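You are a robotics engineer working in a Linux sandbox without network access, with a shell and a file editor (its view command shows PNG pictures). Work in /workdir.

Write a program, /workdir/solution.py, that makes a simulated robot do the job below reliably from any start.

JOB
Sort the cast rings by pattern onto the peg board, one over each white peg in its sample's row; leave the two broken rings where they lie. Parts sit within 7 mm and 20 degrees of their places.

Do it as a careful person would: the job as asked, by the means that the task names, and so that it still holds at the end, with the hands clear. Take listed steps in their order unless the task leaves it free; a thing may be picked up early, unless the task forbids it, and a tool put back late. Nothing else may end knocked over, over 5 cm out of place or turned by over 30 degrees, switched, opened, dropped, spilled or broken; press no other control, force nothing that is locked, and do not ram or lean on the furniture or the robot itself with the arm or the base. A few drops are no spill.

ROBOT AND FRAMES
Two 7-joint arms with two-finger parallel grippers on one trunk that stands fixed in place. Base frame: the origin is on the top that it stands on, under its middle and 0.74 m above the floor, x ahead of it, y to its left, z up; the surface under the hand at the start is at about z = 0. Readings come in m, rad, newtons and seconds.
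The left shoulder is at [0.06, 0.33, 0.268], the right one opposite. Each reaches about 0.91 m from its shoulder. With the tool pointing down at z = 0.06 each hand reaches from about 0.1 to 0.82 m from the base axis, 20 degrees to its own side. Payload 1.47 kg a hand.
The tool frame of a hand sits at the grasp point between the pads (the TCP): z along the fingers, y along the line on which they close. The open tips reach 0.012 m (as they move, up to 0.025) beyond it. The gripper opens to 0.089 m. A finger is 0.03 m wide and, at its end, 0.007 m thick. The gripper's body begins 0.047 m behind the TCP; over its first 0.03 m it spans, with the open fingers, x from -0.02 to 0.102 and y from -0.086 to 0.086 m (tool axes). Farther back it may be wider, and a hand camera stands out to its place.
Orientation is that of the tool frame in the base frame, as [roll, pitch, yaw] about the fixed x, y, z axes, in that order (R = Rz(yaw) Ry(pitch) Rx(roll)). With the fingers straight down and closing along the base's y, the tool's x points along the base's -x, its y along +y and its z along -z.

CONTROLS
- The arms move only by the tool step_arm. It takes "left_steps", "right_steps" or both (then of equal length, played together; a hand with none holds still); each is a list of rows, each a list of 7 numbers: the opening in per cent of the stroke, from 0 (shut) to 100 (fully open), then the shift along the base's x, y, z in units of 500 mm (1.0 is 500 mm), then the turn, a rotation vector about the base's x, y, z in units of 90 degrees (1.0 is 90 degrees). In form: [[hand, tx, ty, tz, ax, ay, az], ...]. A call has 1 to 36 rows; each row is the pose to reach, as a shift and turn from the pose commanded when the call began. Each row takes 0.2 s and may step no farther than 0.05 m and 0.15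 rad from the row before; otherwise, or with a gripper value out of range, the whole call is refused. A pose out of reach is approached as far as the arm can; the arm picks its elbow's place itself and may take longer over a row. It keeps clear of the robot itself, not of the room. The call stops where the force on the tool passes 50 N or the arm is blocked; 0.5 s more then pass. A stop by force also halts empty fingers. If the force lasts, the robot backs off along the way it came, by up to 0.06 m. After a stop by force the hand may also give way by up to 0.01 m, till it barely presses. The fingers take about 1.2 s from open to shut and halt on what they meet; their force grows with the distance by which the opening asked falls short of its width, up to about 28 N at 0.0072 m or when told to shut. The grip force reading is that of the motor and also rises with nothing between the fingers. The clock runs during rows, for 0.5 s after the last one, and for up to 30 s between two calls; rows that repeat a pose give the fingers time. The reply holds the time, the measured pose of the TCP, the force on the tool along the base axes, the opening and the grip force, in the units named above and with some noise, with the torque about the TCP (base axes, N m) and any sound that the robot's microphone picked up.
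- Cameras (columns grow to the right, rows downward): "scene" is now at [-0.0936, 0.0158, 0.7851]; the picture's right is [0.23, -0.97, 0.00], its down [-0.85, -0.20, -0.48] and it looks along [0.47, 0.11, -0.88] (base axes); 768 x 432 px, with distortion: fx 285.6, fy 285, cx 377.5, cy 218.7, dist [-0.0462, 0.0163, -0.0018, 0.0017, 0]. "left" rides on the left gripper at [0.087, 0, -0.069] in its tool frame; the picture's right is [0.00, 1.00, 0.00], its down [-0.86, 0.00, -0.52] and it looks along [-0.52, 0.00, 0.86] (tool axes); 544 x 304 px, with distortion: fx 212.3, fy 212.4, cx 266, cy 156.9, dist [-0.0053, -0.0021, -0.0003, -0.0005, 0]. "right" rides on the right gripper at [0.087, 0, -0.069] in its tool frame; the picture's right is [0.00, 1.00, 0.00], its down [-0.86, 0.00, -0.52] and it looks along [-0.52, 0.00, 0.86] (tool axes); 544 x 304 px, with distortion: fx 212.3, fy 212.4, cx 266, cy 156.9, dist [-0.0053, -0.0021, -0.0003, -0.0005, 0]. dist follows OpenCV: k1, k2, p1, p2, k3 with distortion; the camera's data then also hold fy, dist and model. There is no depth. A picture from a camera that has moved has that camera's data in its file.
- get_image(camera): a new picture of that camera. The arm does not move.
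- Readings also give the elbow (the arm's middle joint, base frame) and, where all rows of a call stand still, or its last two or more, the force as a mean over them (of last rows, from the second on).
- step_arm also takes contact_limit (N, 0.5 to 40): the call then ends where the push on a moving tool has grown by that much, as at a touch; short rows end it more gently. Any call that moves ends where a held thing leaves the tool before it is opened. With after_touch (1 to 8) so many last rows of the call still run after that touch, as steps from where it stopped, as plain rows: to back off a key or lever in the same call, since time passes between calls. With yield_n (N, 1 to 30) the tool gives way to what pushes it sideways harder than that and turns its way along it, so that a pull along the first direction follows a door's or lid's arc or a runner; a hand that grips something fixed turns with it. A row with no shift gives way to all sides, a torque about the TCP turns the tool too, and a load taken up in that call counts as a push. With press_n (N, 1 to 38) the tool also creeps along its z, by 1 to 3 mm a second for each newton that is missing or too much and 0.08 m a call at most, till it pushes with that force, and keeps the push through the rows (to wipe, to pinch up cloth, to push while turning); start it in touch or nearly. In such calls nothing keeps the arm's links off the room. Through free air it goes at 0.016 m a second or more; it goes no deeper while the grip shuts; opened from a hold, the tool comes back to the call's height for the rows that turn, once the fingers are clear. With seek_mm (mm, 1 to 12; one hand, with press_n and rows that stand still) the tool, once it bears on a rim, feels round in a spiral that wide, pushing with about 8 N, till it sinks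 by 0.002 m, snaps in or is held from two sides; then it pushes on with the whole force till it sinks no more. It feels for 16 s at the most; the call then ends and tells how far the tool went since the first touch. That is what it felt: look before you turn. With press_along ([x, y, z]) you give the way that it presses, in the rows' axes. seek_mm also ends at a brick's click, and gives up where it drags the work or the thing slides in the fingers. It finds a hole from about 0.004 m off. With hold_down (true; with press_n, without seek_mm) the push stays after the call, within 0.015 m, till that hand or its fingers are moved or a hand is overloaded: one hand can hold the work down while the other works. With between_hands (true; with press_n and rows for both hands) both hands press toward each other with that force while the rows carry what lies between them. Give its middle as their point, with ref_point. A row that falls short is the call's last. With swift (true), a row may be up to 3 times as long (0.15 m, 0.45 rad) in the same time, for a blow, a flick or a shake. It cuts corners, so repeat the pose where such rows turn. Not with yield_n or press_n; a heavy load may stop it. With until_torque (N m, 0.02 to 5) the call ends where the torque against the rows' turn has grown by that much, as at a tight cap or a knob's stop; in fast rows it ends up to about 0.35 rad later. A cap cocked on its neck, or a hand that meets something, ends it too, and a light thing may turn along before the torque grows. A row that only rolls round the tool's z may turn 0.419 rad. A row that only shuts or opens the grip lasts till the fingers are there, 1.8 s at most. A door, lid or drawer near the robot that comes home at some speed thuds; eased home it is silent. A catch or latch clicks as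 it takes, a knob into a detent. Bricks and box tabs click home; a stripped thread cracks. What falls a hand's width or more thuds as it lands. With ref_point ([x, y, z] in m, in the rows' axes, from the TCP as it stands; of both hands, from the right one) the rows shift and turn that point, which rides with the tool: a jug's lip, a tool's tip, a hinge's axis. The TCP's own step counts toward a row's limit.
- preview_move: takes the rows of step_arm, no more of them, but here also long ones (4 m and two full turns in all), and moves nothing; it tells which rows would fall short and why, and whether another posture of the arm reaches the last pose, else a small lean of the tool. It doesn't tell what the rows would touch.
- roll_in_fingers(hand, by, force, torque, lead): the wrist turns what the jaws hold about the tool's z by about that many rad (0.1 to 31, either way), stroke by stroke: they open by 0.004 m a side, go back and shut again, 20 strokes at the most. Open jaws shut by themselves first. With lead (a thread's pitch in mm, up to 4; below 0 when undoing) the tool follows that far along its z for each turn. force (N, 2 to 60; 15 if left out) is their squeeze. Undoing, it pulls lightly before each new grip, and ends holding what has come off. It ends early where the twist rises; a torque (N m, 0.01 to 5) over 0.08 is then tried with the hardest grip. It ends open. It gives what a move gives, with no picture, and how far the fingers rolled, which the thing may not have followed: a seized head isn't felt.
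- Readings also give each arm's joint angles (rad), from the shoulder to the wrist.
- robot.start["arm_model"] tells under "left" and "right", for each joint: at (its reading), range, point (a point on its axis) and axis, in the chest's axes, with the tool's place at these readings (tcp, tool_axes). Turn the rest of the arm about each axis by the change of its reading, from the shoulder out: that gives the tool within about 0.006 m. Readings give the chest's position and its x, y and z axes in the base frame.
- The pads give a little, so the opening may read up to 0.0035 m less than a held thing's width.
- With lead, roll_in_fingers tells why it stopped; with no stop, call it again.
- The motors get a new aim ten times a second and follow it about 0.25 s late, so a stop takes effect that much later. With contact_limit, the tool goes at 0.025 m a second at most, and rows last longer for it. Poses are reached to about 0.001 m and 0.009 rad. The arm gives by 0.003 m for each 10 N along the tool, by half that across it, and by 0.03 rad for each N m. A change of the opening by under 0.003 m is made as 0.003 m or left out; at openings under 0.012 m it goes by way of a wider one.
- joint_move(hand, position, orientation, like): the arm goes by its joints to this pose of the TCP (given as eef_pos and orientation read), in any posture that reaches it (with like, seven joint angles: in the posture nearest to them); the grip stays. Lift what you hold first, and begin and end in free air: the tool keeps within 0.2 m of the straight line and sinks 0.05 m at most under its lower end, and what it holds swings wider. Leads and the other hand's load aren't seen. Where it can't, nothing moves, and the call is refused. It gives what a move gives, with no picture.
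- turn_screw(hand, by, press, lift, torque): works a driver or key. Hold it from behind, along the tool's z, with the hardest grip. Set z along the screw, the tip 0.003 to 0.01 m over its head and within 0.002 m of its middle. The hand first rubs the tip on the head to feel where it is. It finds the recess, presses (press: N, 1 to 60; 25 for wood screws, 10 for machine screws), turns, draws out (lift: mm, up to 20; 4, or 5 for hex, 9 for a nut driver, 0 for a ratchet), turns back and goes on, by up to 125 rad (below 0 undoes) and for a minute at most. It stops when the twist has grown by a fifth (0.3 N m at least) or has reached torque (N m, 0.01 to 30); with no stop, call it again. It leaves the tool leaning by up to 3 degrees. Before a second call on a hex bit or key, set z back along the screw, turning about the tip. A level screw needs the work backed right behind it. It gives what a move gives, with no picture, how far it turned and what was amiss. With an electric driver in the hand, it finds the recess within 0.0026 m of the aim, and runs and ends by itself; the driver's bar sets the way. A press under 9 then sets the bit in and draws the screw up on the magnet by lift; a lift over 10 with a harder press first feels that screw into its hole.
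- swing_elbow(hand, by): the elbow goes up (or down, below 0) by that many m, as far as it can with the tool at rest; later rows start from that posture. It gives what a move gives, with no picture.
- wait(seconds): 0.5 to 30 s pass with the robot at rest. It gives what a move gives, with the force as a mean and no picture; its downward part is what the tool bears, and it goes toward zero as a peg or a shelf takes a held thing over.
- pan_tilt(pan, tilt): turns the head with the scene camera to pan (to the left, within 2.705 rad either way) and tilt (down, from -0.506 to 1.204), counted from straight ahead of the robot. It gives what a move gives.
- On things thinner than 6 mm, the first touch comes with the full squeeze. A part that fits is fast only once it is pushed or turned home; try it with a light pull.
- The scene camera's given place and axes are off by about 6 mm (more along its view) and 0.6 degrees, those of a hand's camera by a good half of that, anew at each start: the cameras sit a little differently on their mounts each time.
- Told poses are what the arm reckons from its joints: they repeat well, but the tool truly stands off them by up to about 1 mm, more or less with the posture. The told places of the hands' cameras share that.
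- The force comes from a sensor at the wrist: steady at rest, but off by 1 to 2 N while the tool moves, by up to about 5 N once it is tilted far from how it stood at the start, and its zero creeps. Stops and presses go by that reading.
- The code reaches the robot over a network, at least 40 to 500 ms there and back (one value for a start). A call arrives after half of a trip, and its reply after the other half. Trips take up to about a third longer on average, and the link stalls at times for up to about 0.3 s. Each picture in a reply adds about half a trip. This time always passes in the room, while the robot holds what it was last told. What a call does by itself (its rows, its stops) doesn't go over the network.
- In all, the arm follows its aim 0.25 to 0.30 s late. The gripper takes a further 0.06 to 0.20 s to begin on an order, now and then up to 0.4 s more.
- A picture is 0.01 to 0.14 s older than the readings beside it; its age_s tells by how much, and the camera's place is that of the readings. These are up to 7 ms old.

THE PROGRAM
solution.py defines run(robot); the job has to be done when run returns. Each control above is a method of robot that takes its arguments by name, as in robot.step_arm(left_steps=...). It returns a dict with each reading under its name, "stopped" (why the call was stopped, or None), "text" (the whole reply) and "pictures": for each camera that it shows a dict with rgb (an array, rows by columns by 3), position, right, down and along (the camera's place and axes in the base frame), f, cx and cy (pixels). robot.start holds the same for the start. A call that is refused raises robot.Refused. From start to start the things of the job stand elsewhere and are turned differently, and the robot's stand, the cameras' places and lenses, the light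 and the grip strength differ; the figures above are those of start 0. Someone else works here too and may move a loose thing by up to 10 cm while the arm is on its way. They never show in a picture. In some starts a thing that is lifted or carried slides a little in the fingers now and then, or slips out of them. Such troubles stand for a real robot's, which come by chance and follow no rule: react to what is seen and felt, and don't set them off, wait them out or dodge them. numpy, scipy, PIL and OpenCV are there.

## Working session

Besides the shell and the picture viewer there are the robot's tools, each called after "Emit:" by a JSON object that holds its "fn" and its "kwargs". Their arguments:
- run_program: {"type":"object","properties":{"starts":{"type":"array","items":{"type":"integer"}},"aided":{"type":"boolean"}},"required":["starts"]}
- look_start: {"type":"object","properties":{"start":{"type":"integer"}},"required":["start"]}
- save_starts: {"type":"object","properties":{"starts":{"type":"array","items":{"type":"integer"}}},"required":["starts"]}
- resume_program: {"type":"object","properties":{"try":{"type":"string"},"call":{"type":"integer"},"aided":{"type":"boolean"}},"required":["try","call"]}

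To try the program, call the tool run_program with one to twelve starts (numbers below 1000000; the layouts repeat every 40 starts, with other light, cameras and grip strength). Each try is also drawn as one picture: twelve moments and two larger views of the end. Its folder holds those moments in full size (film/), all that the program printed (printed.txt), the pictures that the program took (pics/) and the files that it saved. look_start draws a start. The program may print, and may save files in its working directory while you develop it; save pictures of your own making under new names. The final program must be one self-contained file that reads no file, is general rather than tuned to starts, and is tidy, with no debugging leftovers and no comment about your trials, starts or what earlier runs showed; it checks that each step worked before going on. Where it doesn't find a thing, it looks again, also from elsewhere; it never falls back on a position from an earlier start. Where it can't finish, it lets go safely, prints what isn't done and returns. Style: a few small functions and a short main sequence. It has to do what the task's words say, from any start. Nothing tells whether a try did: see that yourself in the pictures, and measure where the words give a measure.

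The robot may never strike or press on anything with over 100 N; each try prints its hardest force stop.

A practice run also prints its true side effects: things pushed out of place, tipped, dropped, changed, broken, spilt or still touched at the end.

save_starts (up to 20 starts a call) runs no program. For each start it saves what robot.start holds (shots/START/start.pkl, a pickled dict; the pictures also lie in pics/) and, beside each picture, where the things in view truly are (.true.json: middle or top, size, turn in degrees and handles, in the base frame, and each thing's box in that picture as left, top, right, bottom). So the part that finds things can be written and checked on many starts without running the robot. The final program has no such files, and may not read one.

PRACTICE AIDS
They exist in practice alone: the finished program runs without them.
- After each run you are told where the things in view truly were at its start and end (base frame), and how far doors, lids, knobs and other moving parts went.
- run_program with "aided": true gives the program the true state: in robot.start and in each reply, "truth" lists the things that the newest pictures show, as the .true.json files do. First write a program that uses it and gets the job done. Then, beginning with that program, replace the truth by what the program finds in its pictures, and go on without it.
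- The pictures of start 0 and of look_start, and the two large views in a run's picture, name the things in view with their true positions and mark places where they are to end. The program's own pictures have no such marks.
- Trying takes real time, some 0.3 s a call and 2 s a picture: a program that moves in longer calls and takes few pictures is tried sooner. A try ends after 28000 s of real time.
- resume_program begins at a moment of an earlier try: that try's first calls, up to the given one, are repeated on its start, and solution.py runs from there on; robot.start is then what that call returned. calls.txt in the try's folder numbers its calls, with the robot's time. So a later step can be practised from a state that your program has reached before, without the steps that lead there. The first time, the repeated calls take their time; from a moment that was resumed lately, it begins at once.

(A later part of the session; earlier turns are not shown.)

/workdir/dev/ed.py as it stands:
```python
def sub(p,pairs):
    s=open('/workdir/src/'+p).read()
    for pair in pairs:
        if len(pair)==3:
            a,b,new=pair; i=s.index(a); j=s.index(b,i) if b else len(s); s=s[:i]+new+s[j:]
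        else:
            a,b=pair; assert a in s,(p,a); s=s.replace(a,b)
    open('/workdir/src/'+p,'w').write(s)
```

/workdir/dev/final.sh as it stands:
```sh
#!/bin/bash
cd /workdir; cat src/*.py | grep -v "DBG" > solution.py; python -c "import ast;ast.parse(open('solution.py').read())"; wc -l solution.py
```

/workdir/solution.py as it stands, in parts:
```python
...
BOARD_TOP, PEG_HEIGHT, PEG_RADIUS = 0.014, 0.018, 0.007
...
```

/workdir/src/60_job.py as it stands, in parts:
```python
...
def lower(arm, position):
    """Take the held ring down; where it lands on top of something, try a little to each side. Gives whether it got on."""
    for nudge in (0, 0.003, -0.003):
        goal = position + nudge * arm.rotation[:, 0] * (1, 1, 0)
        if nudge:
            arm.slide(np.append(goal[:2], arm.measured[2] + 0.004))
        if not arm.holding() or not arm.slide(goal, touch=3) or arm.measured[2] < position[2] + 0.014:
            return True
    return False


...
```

```bash
cd /workdir; for f in runs/034_*/debug.txt; do echo == $f; awk '/DBG inject/{s="inj " $3; on=1; next} on&&/DBG stop/{s=s" stop"; next} on&&/DBG put/{print s, $0; on=0} /Looking|seated/{ if ($0 !~ /1.0$/) print}' $f; done
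```

```text
== runs/034_start41/debug.txt
inj -3.6 stop DBG put band [ 3.0578 -0.9803  1.    ]
inj 3.0 stop stop stop DBG put band [-0.4934  0.2196  0.7   ]
inj 2.6 stop DBG put band [-2.2447  0.3196  0.1   ]
DBG seated (0, 2) 0.98
inj -2.8 DBG put band [3.104  0.1196 0.3   ]
inj -2.8 DBG put band [2.5528 0.0196 0.2   ]
inj -2.1 DBG put signet [-2.0422 -0.2231  0.    ]
inj -4.0 stop DBG put signet [-2.5428  0.0693  5.9   ]
inj 2.5 DBG put signet [2.2747 0.1694 0.    ]
inj -2.9 DBG put signet [-2.7037  0.3693  0.6   ]
inj 3.8 stop DBG put signet [1.9355 0.2694 9.    ]
inj -3.7 stop DBG put ribbed [-1.5422  0.7341 11.4   ]
inj -3.0 stop DBG put ribbed [-2.3429  0.0131  3.2   ]
inj 3.4 stop DBG put ribbed [-2.0037 -0.0869  6.4   ]
inj -3.1 stop DBG put ribbed [ 1.5065 -0.2659  6.2   ]
inj -2.5 stop DBG put ribbed [-1.4645  0.3131  5.4   ]
inj 2.1 stop DBG put oval [ 1.7571 -0.0432  2.8   ]
inj -3.4 stop DBG put oval [-2.6423  0.4914  2.2   ]
inj 2.5 stop DBG put oval [-0.9961  0.1913 11.5   ]
inj 3.8 stop DBG put oval [ 2.0552 -0.1087  7.5   ]
inj 2.0 stop DBG put oval [-1.3935  0.1913  4.8   ]
DBG seated (1, 3) 0.98
== runs/034_start44/debug.txt
inj -3.6 stop DBG put band [ 3.8145 -0.7537 -0.1   ]
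inj 3.0 stop DBG put band [-2.1866  0.8462  0.8   ]
inj 2.6 stop DBG put band [-2.4876 -0.154   0.    ]
inj -2.8 stop DBG put band [ 1.5114 -0.3541  6.3   ]
inj -2.8 stop DBG put signet [ 1.9786 -0.1733  3.4   ]
inj -2.1 stop DBG put signet [-1.5857  0.4591  9.    ]
inj -4.0 stop DBG put signet [ 2.3133 -0.241  11.1   ]
inj 2.5 stop DBG put signet [1.8358 0.0268 4.5   ]
inj -2.9 DBG put ribbed [2.2072 0.079  0.7   ]
inj 3.8 stop DBG put ribbed [2.7786 0.2789 6.7   ]
inj -3.7 stop DBG put ribbed [-1.9643  0.0789  9.1   ]
inj -3.0 stop DBG put ribbed [-1.5071  0.1789  6.8   ]
inj 3.4 stop DBG put ribbed [2.2132 0.2717 6.5   ]
inj -3.1 stop DBG put oval [1.9141 0.3846 3.6   ]
inj -2.5 stop DBG put oval [-1.4214  0.731  12.2   ]
inj 2.1 stop DBG put oval [-0.8643  0.4311 12.4   ]
inj -3.4 stop DBG put oval [-1.6071  0.5311  7.4   ]
inj 2.5 stop DBG put oval [1.613  0.3845 2.    ]
inj 3.8 stop DBG put signet [2.3929 0.7268 7.3   ]
inj 2.0 stop DBG put band [1.7786 0.5746 0.2   ]
```

```bash
cd /workdir; cat > dev/c.py <<'EOF'
from ed import sub
sub('60_job.py', [
('''    """Take the held ring down; where it lands on top of something, try a little to each side. Gives whether it got on."""
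''', '''    """Take the held ring down, past the top of its peg; where it lands on that, try a little to each side."""
'''),
("position[2] + 0.014:\n", "position[2] + PEG_HEIGHT - 0.004:\n"),
])
EOF
cd dev; python c.py; cd ..; dev/final.sh; awk 'length>120' solution.py; grep -n "DBG\|open(" solution.py; python -m pyflakes solution.py 2>&1 | head; sed -n '/^def lower/,/^def carry/p' solution.py; cp solution.py dev/final_v2.py
```

```text
1182 solution.py
python3.13: No module named pyflakes
def lower(arm, position):
    """Take the held ring down, past the top of its peg; where it lands on that, try a little to each side."""
    for nudge in (0, 0.003, -0.003):
        goal = position + nudge * arm.rotation[:, 0] * (1, 1, 0)
        if nudge:
            arm.slide(np.append(goal[:2], arm.measured[2] + 0.004))
        if not arm.holding() or not arm.slide(goal, touch=3) or arm.measured[2] < position[2] + PEG_HEIGHT - 0.004:
            return True
    return False


def tip_over(arm, ring):
    """Push over a ring that stands on its edge between the open fingers."""
    arm.slide(arm.position + 0.013 * UP)
    arm.slide(arm.position + 0.026 * arm.rotation[:, 1], touch=3)
    ring.place = ring.place + 0.015 * arm.rotation[:, 1] * (1, 1, 0)


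def put(arm, target, twist, lean):
    """Carry the held ring to its target, lower it, let go and rise."""
    place = target.place
    if target.peg:
        if arm.width < EDGE_ON:
            raise Trouble("the ring has turned in the fingers")
        confirm_peg(arm, target, twist)
        place = Board(arm.world.board.pose + arm.offset).at(PEGS[target.peg])
    position, rotation = grasp_poses(place, target.head + twist, lean)
    back = rise(place, rotation)
    (arm.slide if target.peg else arm.travel)(position + back, rotation)
    down = lower(arm, position)
    if not arm.holding():
        raise Trouble("the ring slipped out")
    if not down:
        arm.slide(position + back)
        raise Trouble("the ring met something on its way down")
    on_edge = arm.width < EDGE_ON
    arm.grip(LOOSE)
    if on_edge:
        tip_over(arm, target)
    arm.slide(arm.position + back)
    arm.grip(OPEN)
    arm.world.rings.append(target)


def carry(world, ring, targets, awkward=False):
```

View /workdir/runs/034_start44/film.png

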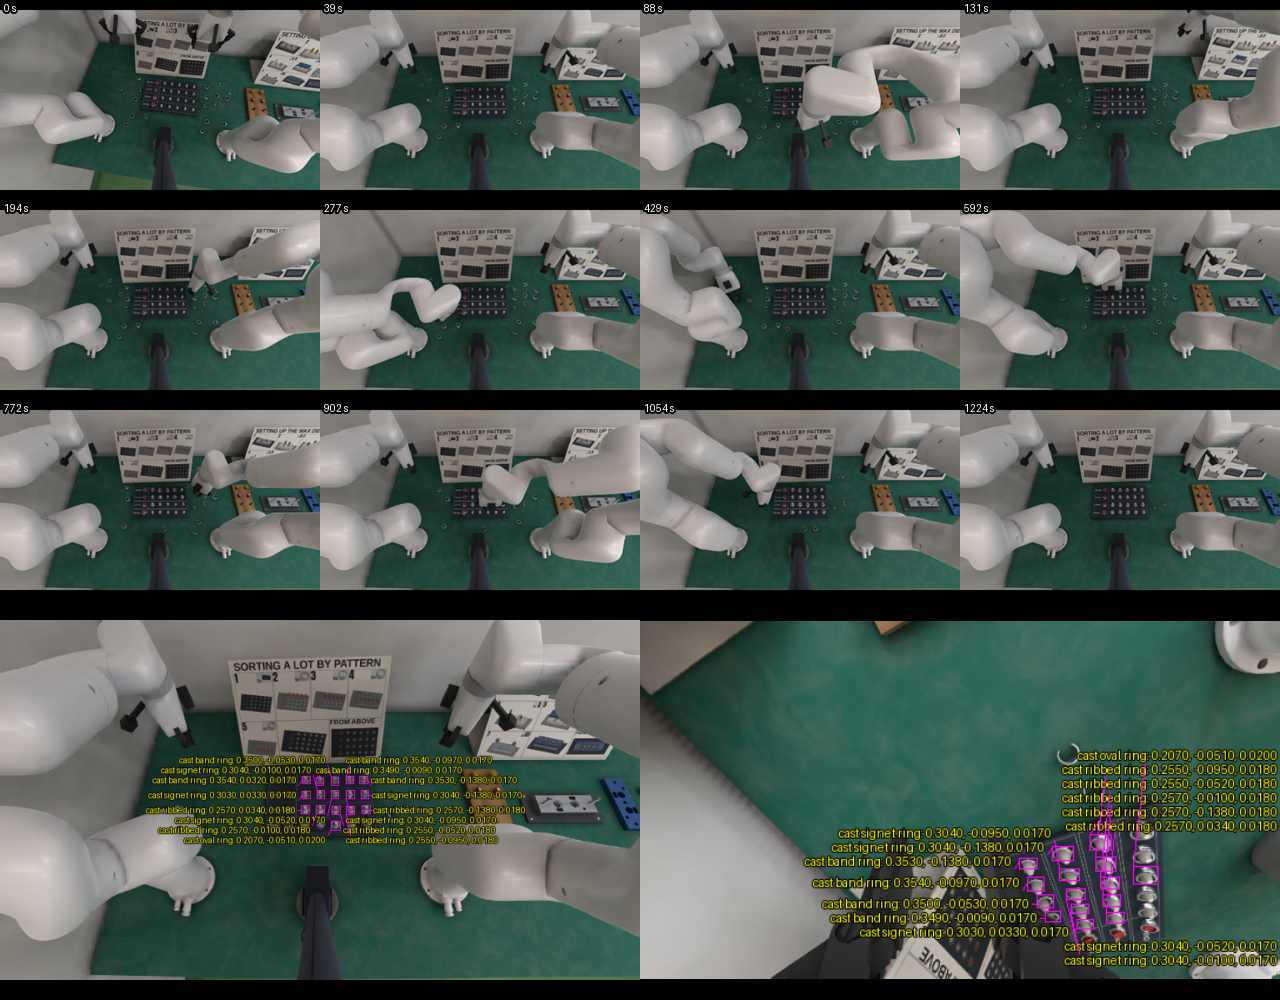

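Emit:
{"fn": "run_program", "kwargs": {"starts": [60,61,62,63,64,65,66,67,68,69]}}

```text
start 60: the program ran to its end; ended at 1053 s after 537 calls; force stops 0; side effects: none; picture: runs/035_start60/film.png
truly, at the start (base frame, m): cast band ring middle [0.413, 0.268, 0.003], turned -43.0 degrees; cast band ring middle [0.057, 0.198, 0.003], turned 151.0 degrees; cast band ring middle [0.16, 0.103, 0.003], turned 73.0 degrees; cast band ring middle [0.37, 0.221, 0.003], turned -1.0 degrees; cast band ring middle [0.436, 0.188, 0.003], turned -29.0 degrees; cast signet ring middle [0.245, 0.147, 0.003], turned -168.0 degrees; cast signet ring middle [0.411, -0.415, 0.003], turned 52.0 degrees; cast signet ring middle [0.301, -0.375, 0.003], turned -3.0 degrees; cast signet ring middle [0.504, -0.306, 0.003], turned -55.0 degrees; cast signet ring middle [0.319, 0.186, 0.003], turned -123.0 degrees; cast ribbed ring middle [0.192, 0.053, 0.004], turned 1.0 degrees; cast ribbed ring middle [0.363, -0.263, 0.004], turned 132.0 degrees; cast ribbed ring middle [0.428, 0.139, 0.004], turned -125.0 degrees; cast ribbed ring middle [0.174, -0.297, 0.004], turned 148.0 degrees; cast ribbed ring middle [0.381, -0.322, 0.004], turned -47.0 degrees; cast oval ring middle [0.181, -0.239, 0.006], turned -112.0 degrees
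truly, at the end (base frame, m): cast band ring middle [0.401, -0.146, 0.017], turned 180.0 degrees; cast band ring middle [0.402, -0.187, 0.017], turned 180.0 degrees; cast band ring middle [0.402, -0.016, 0.017], turned -180.0 degrees; cast band ring middle [0.4, -0.103, 0.017], turned 180.0 degrees; cast band ring middle [0.401, -0.061, 0.017], turned -178.0 degrees; cast signet ring middle [0.352, -0.017, 0.017], turned -179.0 degrees; cast signet ring middle [0.353, -0.102, 0.017], turned 180.0 degrees; cast signet ring middle [0.353, -0.189, 0.017], turned -180.0 degrees; cast signet ring middle [0.352, -0.146, 0.017], turned -177.0 degrees; cast signet ring middle [0.352, -0.06, 0.017], turned 179.0 degrees; cast ribbed ring middle [0.304, -0.017, 0.018], turned -178.0 degrees; cast ribbed ring middle [0.306, -0.188, 0.018], turned -179.0 degrees; cast ribbed ring middle [0.306, -0.06, 0.018], turned 180.0 degrees; cast ribbed ring middle [0.305, -0.102, 0.018], turned 178.0 degrees; cast ribbed ring middle [0.306, -0.145, 0.018], turned -179.0 degrees; cast oval ring middle [0.257, -0.102, 0.02], turned -180.0 degrees
band: 5 of 5 rings on their pegs
signet: 5 of 5 rings on their pegs
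ribbed: 5 of 5 rings on their pegs
oval: 5 of 5 rings on their pegs

start 61: the program ran to its end; ended at 1104 s after 557 calls; force stops 0; side effects: none; picture: runs/035_start61/film.png
truly, at the start (base frame, m): cast band ring middle [0.496, 0.377, 0.003], turned -29.0 degrees; cast band ring middle [0.349, 0.322, 0.003], turned 92.0 degrees; cast band ring middle [0.157, 0.224, 0.003], turned -90.0 degrees; cast band ring middle [0.407, 0.294, 0.003], turned 6.0 degrees; cast band ring middle [0.54, 0.264, 0.003], turned 80.0 degrees; cast signet ring middle [0.187, 0.128, 0.003], turned -172.0 degrees; cast signet ring middle [0.501, -0.317, 0.003], turned 70.0 degrees; cast signet ring middle [0.315, -0.263, 0.003], turned -33.0 degrees; cast signet ring middle [0.432, -0.325, 0.003], turned -101.0 degrees; cast signet ring middle [0.342, 0.206, 0.003], turned -112.0 degrees; cast ribbed ring middle [0.246, 0.141, 0.004], turned 5.0 degrees; cast ribbed ring middle [0.42, -0.212, 0.004], turned 133.0 degrees; cast ribbed ring middle [0.472, 0.181, 0.004], turned -128.0 degrees; cast ribbed ring middle [0.189, -0.309, 0.004], turned -150.0 degrees; cast ribbed ring middle [0.421, -0.263, 0.004], turned -64.0 degrees; cast oval ring middle [0.245, -0.219, 0.006], turned -132.0 degrees
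truly, at the end (base frame, m): cast band ring middle [0.45, -0.095, 0.017], turned -179.0 degrees; cast band ring middle [0.451, -0.052, 0.017], turned -179.0 degrees; cast band ring middle [0.45, -0.138, 0.017], turned -180.0 degrees; cast ribbed ring middle [0.353, 0.034, 0.018], turned 179.0 degrees; cast ribbed ring middle [0.355, -0.139, 0.018], turned 179.0 degrees; cast ribbed ring middle [0.354, -0.008, 0.018], turned -173.0 degrees; cast ribbed ring middle [0.356, -0.053, 0.018], turned 179.0 degrees; cast ribbed ring middle [0.355, -0.096, 0.018], turned -177.0 degrees; cast oval ring middle [0.306, -0.138, 0.02], turned -178.0 degrees; cast oval ring middle [0.307, -0.053, 0.02], turned 179.0 degrees; cast oval ring middle [0.307, -0.096, 0.02], turned -180.0 degrees; cast oval ring middle [0.306, -0.009, 0.02], turned 178.0 degrees; cast oval ring middle [0.306, 0.035, 0.02], turned -177.0 degrees; broken ring middle [0.366, -0.266, 0.004], turned 98.0 degrees; head insert middle [0.409, -0.468, 0.022], turned 0.0 degrees; broken ring middle [0.347, -0.209, 0.004], turned 103.0 degrees
band: 5 of 5 rings on their pegs
signet: 5 of 5 rings on their pegs
ribbed: 5 of 5 rings on their pegs
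oval: 5 of 5 rings on their pegs

start 62: the program ran to its end; ended at 1235 s after 696 calls; force stops 0; side effects: none; picture: runs/035_start62/film.png
truly, at the start (base frame, m): cast band ring middle [0.38, 0.341, 0.003], turned 117.0 degrees; cast band ring middle [0.258, 0.372, 0.003], turned -139.0 degrees; cast band ring middle [0.095, 0.239, 0.003], turned -109.0 degrees; cast band ring middle [0.217, 0.272, 0.003], turned 42.0 degrees; cast band ring middle [0.461, 0.269, 0.003], turned 136.0 degrees; cast signet ring middle [0.184, 0.223, 0.003], turned -173.0 degrees; cast signet ring middle [0.405, -0.347, 0.003], turned 61.0 degrees; cast signet ring middle [0.217, -0.356, 0.003], turned -29.0 degrees; cast signet ring middle [0.408, -0.297, 0.003], turned -34.0 degrees; cast signet ring middle [0.146, 0.168, 0.003], turned -105.0 degrees; cast ribbed ring middle [0.145, 0.095, 0.004], turned -6.0 degrees; cast ribbed ring middle [0.314, -0.207, 0.004], turned 122.0 degrees; cast ribbed ring middle [0.364, 0.204, 0.004], turned -128.0 degrees; cast ribbed ring middle [0.075, -0.223, 0.004], turned -164.0 degrees; cast ribbed ring middle [0.327, -0.265, 0.004], turned -45.0 degrees; cast oval ring middle [0.17, -0.211, 0.006], turned -101.0 degrees
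truly, at the end (base frame, m): cast band ring middle [0.352, 0.034, 0.017], turned 179.0 degrees; cast band ring middle [0.351, -0.094, 0.017], turned 180.0 degrees; cast band ring middle [0.351, -0.139, 0.017], turned 180.0 degrees; cast band ring middle [0.352, -0.052, 0.017], turned -179.0 degrees; cast band ring middle [0.352, -0.009, 0.017], turned -180.0 degrees; cast signet ring middle [0.302, 0.034, 0.017], turned -180.0 degrees; cast signet ring middle [0.3, -0.095, 0.017], turned 179.0 degrees; cast signet ring middle [0.301, -0.052, 0.017], turned -179.0 degrees; cast signet ring middle [0.302, -0.138, 0.017], turned -178.0 degrees; cast signet ring middle [0.301, -0.008, 0.017], turned -179.0 degrees; cast ribbed ring middle [0.255, 0.035, 0.018], turned -177.0 degrees; cast ribbed ring middle [0.255, -0.138, 0.018], turned -180.0 degrees; cast ribbed ring middle [0.254, -0.008, 0.018], turned -174.0 degrees; cast ribbed ring middle [0.256, -0.052, 0.018], turned 178.0 degrees; cast ribbed ring middle [0.255, -0.095, 0.018], turned -178.0 degrees; cast oval ring middle [0.207, -0.053, 0.02], turned 177.0 degrees
band: 5 of 5 rings on their pegs
signet: 5 of 5 rings on their pegs
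ribbed: 5 of 5 rings on their pegs
oval: 5 of 5 rings on their pegs

start 63: the program ran to its end; ended at 932 s after 535 calls; force stops 0; side effects: none; picture: runs/035_start63/film.png
truly, at the start (base frame, m): cast band ring middle [0.503, 0.303, 0.003], turned -128.0 degrees; cast band ring middle [0.353, 0.341, 0.003], turned 74.0 degrees; cast band ring middle [0.305, 0.28, 0.003], turned -37.0 degrees; cast band ring middle [0.435, 0.27, 0.003], turned -1.0 degrees; cast band ring middle [0.554, 0.301, 0.003], turned -15.0 degrees; cast signet ring middle [0.358, 0.194, 0.003], turned -168.0 degrees; cast signet ring middle [0.536, -0.272, 0.003], turned 59.0 degrees; cast signet ring middle [0.229, -0.261, 0.003], turned -17.0 degrees; cast signet ring middle [0.491, -0.314, 0.003], turned -96.0 degrees; cast signet ring middle [0.38, 0.277, 0.003], turned -146.0 degrees; cast ribbed ring middle [0.224, 0.104, 0.004], turned 30.0 degrees; cast ribbed ring middle [0.418, -0.209, 0.004], turned 135.0 degrees; cast ribbed ring middle [0.471, 0.215, 0.004], turned -133.0 degrees; cast ribbed ring middle [0.197, -0.321, 0.004], turned -148.0 degrees; cast ribbed ring middle [0.44, -0.275, 0.004], turned -39.0 degrees; cast oval ring middle [0.213, -0.167, 0.006], turned -168.0 degrees
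truly, at the end (base frame, m): cast band ring middle [0.452, -0.052, 0.017], turned -180.0 degrees; cast band ring middle [0.449, -0.095, 0.017], turned -179.0 degrees; cast band ring middle [0.449, 0.034, 0.017], turned -180.0 degrees; cast band ring middle [0.452, -0.01, 0.017], turned 178.0 degrees; cast band ring middle [0.449, -0.138, 0.017], turned -179.0 degrees; cast signet ring middle [0.402, 0.034, 0.017], turned 179.0 degrees; cast signet ring middle [0.402, -0.053, 0.017], turned 180.0 degrees; cast signet ring middle [0.403, -0.095, 0.017], turned -178.0 degrees; cast signet ring middle [0.402, -0.139, 0.017], turned 179.0 degrees; cast signet ring middle [0.402, -0.009, 0.017], turned 180.0 degrees; cast ribbed ring middle [0.356, 0.035, 0.018], turned -178.0 degrees; cast ribbed ring middle [0.354, -0.139, 0.018], turned 180.0 degrees; cast ribbed ring middle [0.355, -0.009, 0.018], turned -177.0 degrees; cast ribbed ring middle [0.355, -0.053, 0.018], turned 179.0 degrees; cast ribbed ring middle [0.356, -0.096, 0.018], turned -177.0 degrees; cast oval ring middle [0.307, -0.139, 0.02], turned 178.0 degrees
band: 5 of 5 rings on their pegs
signet: 5 of 5 rings on their pegs
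ribbed: 5 of 5 rings on their pegs
oval: 5 of 5 rings on their pegs

start 64: the program ran to its end; ended at 1039 s after 594 calls; force stops 0; side effects: none; picture: runs/035_start64/film.png
truly, at the start (base frame, m): cast band ring middle [0.483, 0.288, 0.003], turned -34.0 degrees; cast band ring middle [0.311, 0.348, 0.003], turned -172.0 degrees; cast band ring middle [0.181, 0.229, 0.003], turned -179.0 degrees; cast band ring middle [0.301, 0.273, 0.003], turned 14.0 degrees; cast band ring middle [0.55, 0.294, 0.003], turned 98.0 degrees; cast signet ring middle [0.258, 0.185, 0.003], turned -153.0 degrees; cast signet ring middle [0.412, -0.382, 0.003], turned 55.0 degrees; cast signet ring middle [0.289, -0.307, 0.003], turned 6.0 degrees; cast signet ring middle [0.478, -0.311, 0.003], turned -96.0 degrees; cast signet ring middle [0.492, 0.237, 0.003], turned -164.0 degrees; cast ribbed ring middle [0.353, 0.191, 0.004], turned 44.0 degrees; cast ribbed ring middle [0.393, -0.211, 0.004], turned 130.0 degrees; cast ribbed ring middle [0.468, 0.187, 0.004], turned -133.0 degrees; cast ribbed ring middle [0.296, -0.229, 0.004], turned 157.0 degrees; cast ribbed ring middle [0.414, -0.273, 0.004], turned -50.0 degrees; cast oval ring middle [0.21, -0.174, 0.006], turned -122.0 degrees
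truly, at the end (base frame, m): cast band ring middle [0.454, -0.009, 0.017], turned -180.0 degrees; cast band ring middle [0.453, -0.095, 0.017], turned 178.0 degrees; cast band ring middle [0.451, -0.138, 0.017], turned 180.0 degrees; cast band ring middle [0.451, -0.051, 0.017], turned 174.0 degrees; cast ribbed ring middle [0.357, 0.034, 0.018], turned -178.0 degrees; cast ribbed ring middle [0.356, -0.138, 0.018], turned 179.0 degrees; cast ribbed ring middle [0.355, -0.009, 0.018], turned -175.0 degrees; cast ribbed ring middle [0.355, -0.052, 0.018], turned 177.0 degrees; cast ribbed ring middle [0.355, -0.095, 0.018], turned -180.0 degrees; cast oval ring middle [0.308, -0.095, 0.02], turned 179.0 degrees; cast oval ring middle [0.307, -0.052, 0.02], turned 179.0 degrees; cast oval ring middle [0.307, -0.138, 0.02], turned 180.0 degrees; cast oval ring middle [0.308, -0.009, 0.02], turned -179.0 degrees; cast oval ring middle [0.308, 0.034, 0.02], turned 179.0 degrees; broken ring middle [0.366, -0.266, 0.004], turned 98.0 degrees; head insert middle [0.409, -0.468, 0.022], turned 0.0 degrees
band: 5 of 5 rings on their pegs
signet: 5 of 5 rings on their pegs
ribbed: 5 of 5 rings on their pegs
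oval: 5 of 5 rings on their pegs

start 65: the program ran to its end; ended at 978 s after 526 calls; force stops 0; side effects: none; picture: runs/035_start65/film.png
truly, at the start (base frame, m): cast band ring middle [0.39, 0.293, 0.003], turned 35.0 degrees; cast band ring middle [0.129, 0.187, 0.003], turned 127.0 degrees; cast band ring middle [0.231, 0.238, 0.003], turned -73.0 degrees; cast band ring middle [0.402, 0.211, 0.003], turned 30.0 degrees; cast band ring middle [0.483, 0.194, 0.003], turned 175.0 degrees; cast signet ring middle [0.258, 0.131, 0.003], turned -161.0 degrees; cast signet ring middle [0.383, -0.405, 0.003], turned 65.0 degrees; cast signet ring middle [0.298, -0.38, 0.003], turned 5.0 degrees; cast signet ring middle [0.46, -0.339, 0.003], turned -46.0 degrees; cast signet ring middle [0.317, 0.198, 0.003], turned -150.0 degrees; cast ribbed ring middle [0.163, 0.056, 0.004], turned -19.0 degrees; cast ribbed ring middle [0.359, -0.264, 0.004], turned 131.0 degrees; cast ribbed ring middle [0.417, 0.147, 0.004], turned -142.0 degrees; cast ribbed ring middle [0.168, -0.347, 0.004], turned -178.0 degrees; cast ribbed ring middle [0.367, -0.35, 0.004], turned -53.0 degrees; cast oval ring middle [0.244, -0.314, 0.006], turned -162.0 degrees
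truly, at the end (base frame, m): cast band ring middle [0.401, -0.103, 0.017], turned -180.0 degrees; cast band ring middle [0.402, -0.187, 0.017], turned -179.0 degrees; cast band ring middle [0.402, -0.058, 0.017], turned 179.0 degrees; cast band ring middle [0.402, -0.016, 0.017], turned -180.0 degrees; cast band ring middle [0.402, -0.145, 0.017], turned 180.0 degrees; cast signet ring middle [0.353, -0.018, 0.017], turned 180.0 degrees; cast signet ring middle [0.353, -0.145, 0.017], turned 179.0 degrees; cast signet ring middle [0.353, -0.188, 0.017], turned 178.0 degrees; cast signet ring middle [0.353, -0.101, 0.017], turned 178.0 degrees; cast signet ring middle [0.353, -0.061, 0.017], turned -180.0 degrees; cast ribbed ring middle [0.307, -0.017, 0.018], turned -178.0 degrees; cast ribbed ring middle [0.307, -0.188, 0.018], turned -179.0 degrees; cast ribbed ring middle [0.306, -0.06, 0.018], turned 178.0 degrees; cast ribbed ring middle [0.305, -0.102, 0.018], turned 173.0 degrees; cast ribbed ring middle [0.306, -0.145, 0.018], turned -178.0 degrees; cast oval ring middle [0.257, -0.102, 0.02], turned 178.0 degrees
band: 5 of 5 rings on their pegs
signet: 5 of 5 rings on their pegs
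ribbed: 5 of 5 rings on their pegs
oval: 5 of 5 rings on their pegs

start 66: the program ran to its end; ended at 1054 s after 596 calls; force stops 0; side effects: none; picture: runs/035_start66/film.png
truly, at the start (base frame, m): cast band ring middle [0.478, 0.333, 0.003], turned -22.0 degrees; cast band ring middle [0.117, 0.228, 0.003], turned 161.0 degrees; cast band ring middle [0.198, 0.198, 0.003], turned 154.0 degrees; cast band ring middle [0.345, 0.194, 0.003], turned 25.0 degrees; cast band ring middle [0.423, 0.314, 0.003], turned 97.0 degrees; cast signet ring middle [0.317, 0.238, 0.003], turned 180.0 degrees; cast signet ring middle [0.555, -0.246, 0.003], turned 90.0 degrees; cast signet ring middle [0.268, -0.341, 0.003], turned -43.0 degrees; cast signet ring middle [0.497, -0.303, 0.003], turned -57.0 degrees; cast signet ring middle [0.458, 0.247, 0.003], turned -132.0 degrees; cast ribbed ring middle [0.229, 0.12, 0.004], turned 31.0 degrees; cast ribbed ring middle [0.441, -0.216, 0.004], turned 129.0 degrees; cast ribbed ring middle [0.471, 0.177, 0.004], turned -112.0 degrees; cast ribbed ring middle [0.163, -0.316, 0.004], turned 155.0 degrees; cast ribbed ring middle [0.423, -0.298, 0.004], turned -49.0 degrees; cast oval ring middle [0.283, -0.259, 0.006], turned -146.0 degrees
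truly, at the end (base frame, m): cast band ring middle [0.452, -0.053, 0.017], turned 180.0 degrees; cast band ring middle [0.452, -0.139, 0.017], turned 180.0 degrees; cast band ring middle [0.451, -0.096, 0.017], turned 178.0 degrees; cast band ring middle [0.45, 0.033, 0.017], turned -180.0 degrees; cast band ring middle [0.451, -0.01, 0.017], turned 179.0 degrees; cast signet ring middle [0.404, 0.032, 0.017], turned 179.0 degrees; cast signet ring middle [0.403, -0.095, 0.017], turned 180.0 degrees; cast signet ring middle [0.403, -0.052, 0.017], turned -179.0 degrees; cast signet ring middle [0.403, -0.138, 0.017], turned 179.0 degrees; cast signet ring middle [0.402, -0.01, 0.017], turned -179.0 degrees; cast ribbed ring middle [0.354, 0.033, 0.018], turned -179.0 degrees; cast ribbed ring middle [0.355, -0.138, 0.018], turned 179.0 degrees; cast ribbed ring middle [0.356, -0.01, 0.018], turned -176.0 degrees; cast ribbed ring middle [0.355, -0.052, 0.018], turned -171.0 degrees; cast ribbed ring middle [0.356, -0.095, 0.018], turned 179.0 degrees; cast oval ring middle [0.308, -0.138, 0.02], turned 179.0 degrees
band: 5 of 5 rings on their pegs
signet: 5 of 5 rings on their pegs
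ribbed: 5 of 5 rings on their pegs
oval: 5 of 5 rings on their pegs

start 67: the program ran to its end; ended at 1283 s after 635 calls; force stops 0; side effects: none; picture: runs/035_start67/film.png
truly, at the start (base frame, m): cast band ring middle [0.309, 0.275, 0.003], turned -161.0 degrees; cast band ring middle [0.164, 0.285, 0.003], turned -70.0 degrees; cast band ring middle [0.076, 0.092, 0.003], turned 178.0 degrees; cast band ring middle [0.39, 0.194, 0.003], turned 12.0 degrees; cast band ring middle [0.451, 0.203, 0.003], turned -57.0 degrees; cast signet ring middle [0.402, -0.42, 0.003], turned 114.0 degrees; cast signet ring middle [0.181, -0.353, 0.003], turned -35.0 degrees; cast signet ring middle [0.435, -0.318, 0.003], turned -99.0 degrees; cast signet ring middle [0.249, 0.182, 0.003], turned -157.0 degrees; cast ribbed ring middle [0.296, 0.13, 0.004], turned 18.0 degrees; cast ribbed ring middle [0.365, -0.254, 0.004], turned 143.0 degrees; cast ribbed ring middle [0.407, 0.131, 0.004], turned -119.0 degrees; cast ribbed ring middle [0.104, -0.249, 0.004], turned 175.0 degrees; cast ribbed ring middle [0.353, -0.366, 0.004], turned -38.0 degrees; cast oval ring middle [0.176, -0.303, 0.006], turned -118.0 degrees; cast oval ring middle [0.418, -0.247, 0.006], turned 162.0 degrees
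truly, at the end (base frame, m): cast band ring middle [0.401, -0.187, 0.017], turned 179.0 degrees; cast band ring middle [0.401, -0.146, 0.017], turned -178.0 degrees; cast band ring middle [0.401, -0.058, 0.017], turned 180.0 degrees; cast band ring middle [0.402, -0.101, 0.017], turned 179.0 degrees; cast signet ring middle [0.352, -0.059, 0.017], turned -180.0 degrees; cast signet ring middle [0.352, -0.103, 0.017], turned 179.0 degrees; cast signet ring middle [0.351, -0.146, 0.017], turned 180.0 degrees; cast signet ring middle [0.353, -0.189, 0.017], turned -179.0 degrees; cast signet ring middle [0.352, -0.015, 0.017], turned 179.0 degrees; cast ribbed ring middle [0.305, -0.015, 0.018], turned 179.0 degrees; cast ribbed ring middle [0.306, -0.189, 0.018], turned 179.0 degrees; cast ribbed ring middle [0.304, -0.058, 0.018], turned -176.0 degrees; cast ribbed ring middle [0.305, -0.103, 0.018], turned 179.0 degrees; cast ribbed ring middle [0.305, -0.146, 0.018], turned -171.0 degrees; cast oval ring middle [0.258, -0.103, 0.02], turned 178.0 degrees; cast oval ring middle [0.257, -0.189, 0.02], turned 178.0 degrees
band: 5 of 5 rings on their pegs
signet: 5 of 5 rings on their pegs
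ribbed: 5 of 5 rings on their pegs
oval: 5 of 5 rings on their pegs

start 68: the program ran to its end; ended at 1428 s after 696 calls; force stops 0; side effects: none; picture: runs/035_start68/film.png
truly, at the start (base frame, m): cast band ring middle [0.362, 0.312, 0.003], turned -114.0 degrees; cast band ring middle [0.043, 0.153, 0.003], turned 111.0 degrees; cast band ring middle [0.014, 0.095, 0.003], turned 14.0 degrees; cast band ring middle [0.26, 0.296, 0.003], turned 8.0 degrees; cast band ring middle [0.465, 0.25, 0.003], turned 11.0 degrees; cast signet ring middle [0.097, 0.082, 0.003], turned -161.0 degrees; cast signet ring middle [0.452, -0.282, 0.003], turned 96.0 degrees; cast signet ring middle [0.245, -0.344, 0.003], turned -33.0 degrees; cast signet ring middle [0.369, -0.325, 0.003], turned -57.0 degrees; cast signet ring middle [0.149, 0.263, 0.003], turned -161.0 degrees; cast ribbed ring middle [0.135, 0.175, 0.004], turned 16.0 degrees; cast ribbed ring middle [0.32, -0.211, 0.004], turned 135.0 degrees; cast ribbed ring middle [0.35, 0.197, 0.004], turned -127.0 degrees; cast ribbed ring middle [0.162, -0.303, 0.004], turned 161.0 degrees; cast ribbed ring middle [0.313, -0.28, 0.004], turned -53.0 degrees; cast oval ring middle [0.079, -0.238, 0.006], turned -150.0 degrees
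truly, at the end (base frame, m): cast band ring middle [0.353, 0.032, 0.017], turned -180.0 degrees; cast band ring middle [0.352, -0.138, 0.017], turned -179.0 degrees; cast band ring middle [0.351, -0.097, 0.017], turned 180.0 degrees; cast band ring middle [0.351, -0.054, 0.017], turned 180.0 degrees; cast band ring middle [0.352, -0.011, 0.017], turned 178.0 degrees; cast signet ring middle [0.302, 0.032, 0.017], turned 180.0 degrees; cast signet ring middle [0.303, -0.052, 0.017], turned -180.0 degrees; cast signet ring middle [0.304, -0.096, 0.017], turned -179.0 degrees; cast signet ring middle [0.303, -0.138, 0.017], turned 180.0 degrees; cast signet ring middle [0.303, -0.01, 0.017], turned -179.0 degrees; cast ribbed ring middle [0.254, -0.01, 0.018], turned -175.0 degrees; cast ribbed ring middle [0.255, -0.139, 0.018], turned 177.0 degrees; cast ribbed ring middle [0.256, 0.032, 0.018], turned 178.0 degrees; cast ribbed ring middle [0.255, -0.053, 0.018], turned 177.0 degrees; cast ribbed ring middle [0.256, -0.096, 0.018], turned 178.0 degrees; cast oval ring middle [0.207, -0.052, 0.02], turned 180.0 degrees
band: 5 of 5 rings on their pegs
signet: 5 of 5 rings on their pegs
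ribbed: 5 of 5 rings on their pegs
oval: 5 of 5 rings on their pegs

start 69: the program ran to its end; ended at 966 s after 557 calls; force stops 0; side effects: none; picture: runs/035_start69/film.png
truly, at the start (base frame, m): cast band ring middle [0.479, 0.311, 0.003], turned -30.0 degrees; cast band ring middle [0.393, 0.332, 0.003], turned 82.0 degrees; cast band ring middle [0.232, 0.246, 0.003], turned -137.0 degrees; cast band ring middle [0.489, 0.251, 0.003], turned 71.0 degrees; cast band ring middle [0.543, 0.246, 0.003], turned 51.0 degrees; cast signet ring middle [0.221, 0.114, 0.003], turned -168.0 degrees; cast signet ring middle [0.545, -0.254, 0.003], turned 50.0 degrees; cast signet ring middle [0.219, -0.198, 0.003], turned -9.0 degrees; cast signet ring middle [0.454, -0.317, 0.003], turned -93.0 degrees; cast signet ring middle [0.288, 0.207, 0.003], turned -133.0 degrees; cast ribbed ring middle [0.338, 0.187, 0.004], turned 18.0 degrees; cast ribbed ring middle [0.396, -0.21, 0.004], turned 137.0 degrees; cast ribbed ring middle [0.483, 0.199, 0.004], turned -146.0 degrees; cast ribbed ring middle [0.298, -0.209, 0.004], turned -146.0 degrees; cast ribbed ring middle [0.44, -0.269, 0.004], turned -57.0 degrees; cast oval ring middle [0.296, -0.264, 0.006], turned -136.0 degrees
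truly, at the end (base frame, m): cast band ring middle [0.454, -0.096, 0.017], turned 180.0 degrees; cast band ring middle [0.452, -0.139, 0.017], turned 180.0 degrees; cast band ring middle [0.452, -0.01, 0.017], turned -180.0 degrees; cast band ring middle [0.452, -0.053, 0.017], turned 180.0 degrees; cast ribbed ring middle [0.356, 0.033, 0.018], turned -175.0 degrees; cast ribbed ring middle [0.356, -0.094, 0.018], turned 178.0 degrees; cast ribbed ring middle [0.356, -0.01, 0.018], turned 179.0 degrees; cast ribbed ring middle [0.355, -0.138, 0.018], turned -179.0 degrees; cast ribbed ring middle [0.355, -0.051, 0.018], turned -180.0 degrees; cast oval ring middle [0.307, -0.137, 0.02], turned -175.0 degrees; cast oval ring middle [0.307, -0.051, 0.02], turned 180.0 degrees; cast oval ring middle [0.307, -0.095, 0.02], turned -178.0 degrees; cast oval ring middle [0.308, -0.01, 0.02], turned 176.0 degrees; cast oval ring middle [0.309, 0.033, 0.021], turned -179.0 degrees; broken ring middle [0.366, -0.266, 0.004], turned 98.0 degrees; head insert middle [0.409, -0.468, 0.022], turned 0.0 degrees
band: 5 of 5 rings on their pegs
signet: 5 of 5 rings on their pegs
ribbed: 5 of 5 rings on their pegs
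oval: 5 of 5 rings on their pegs
```

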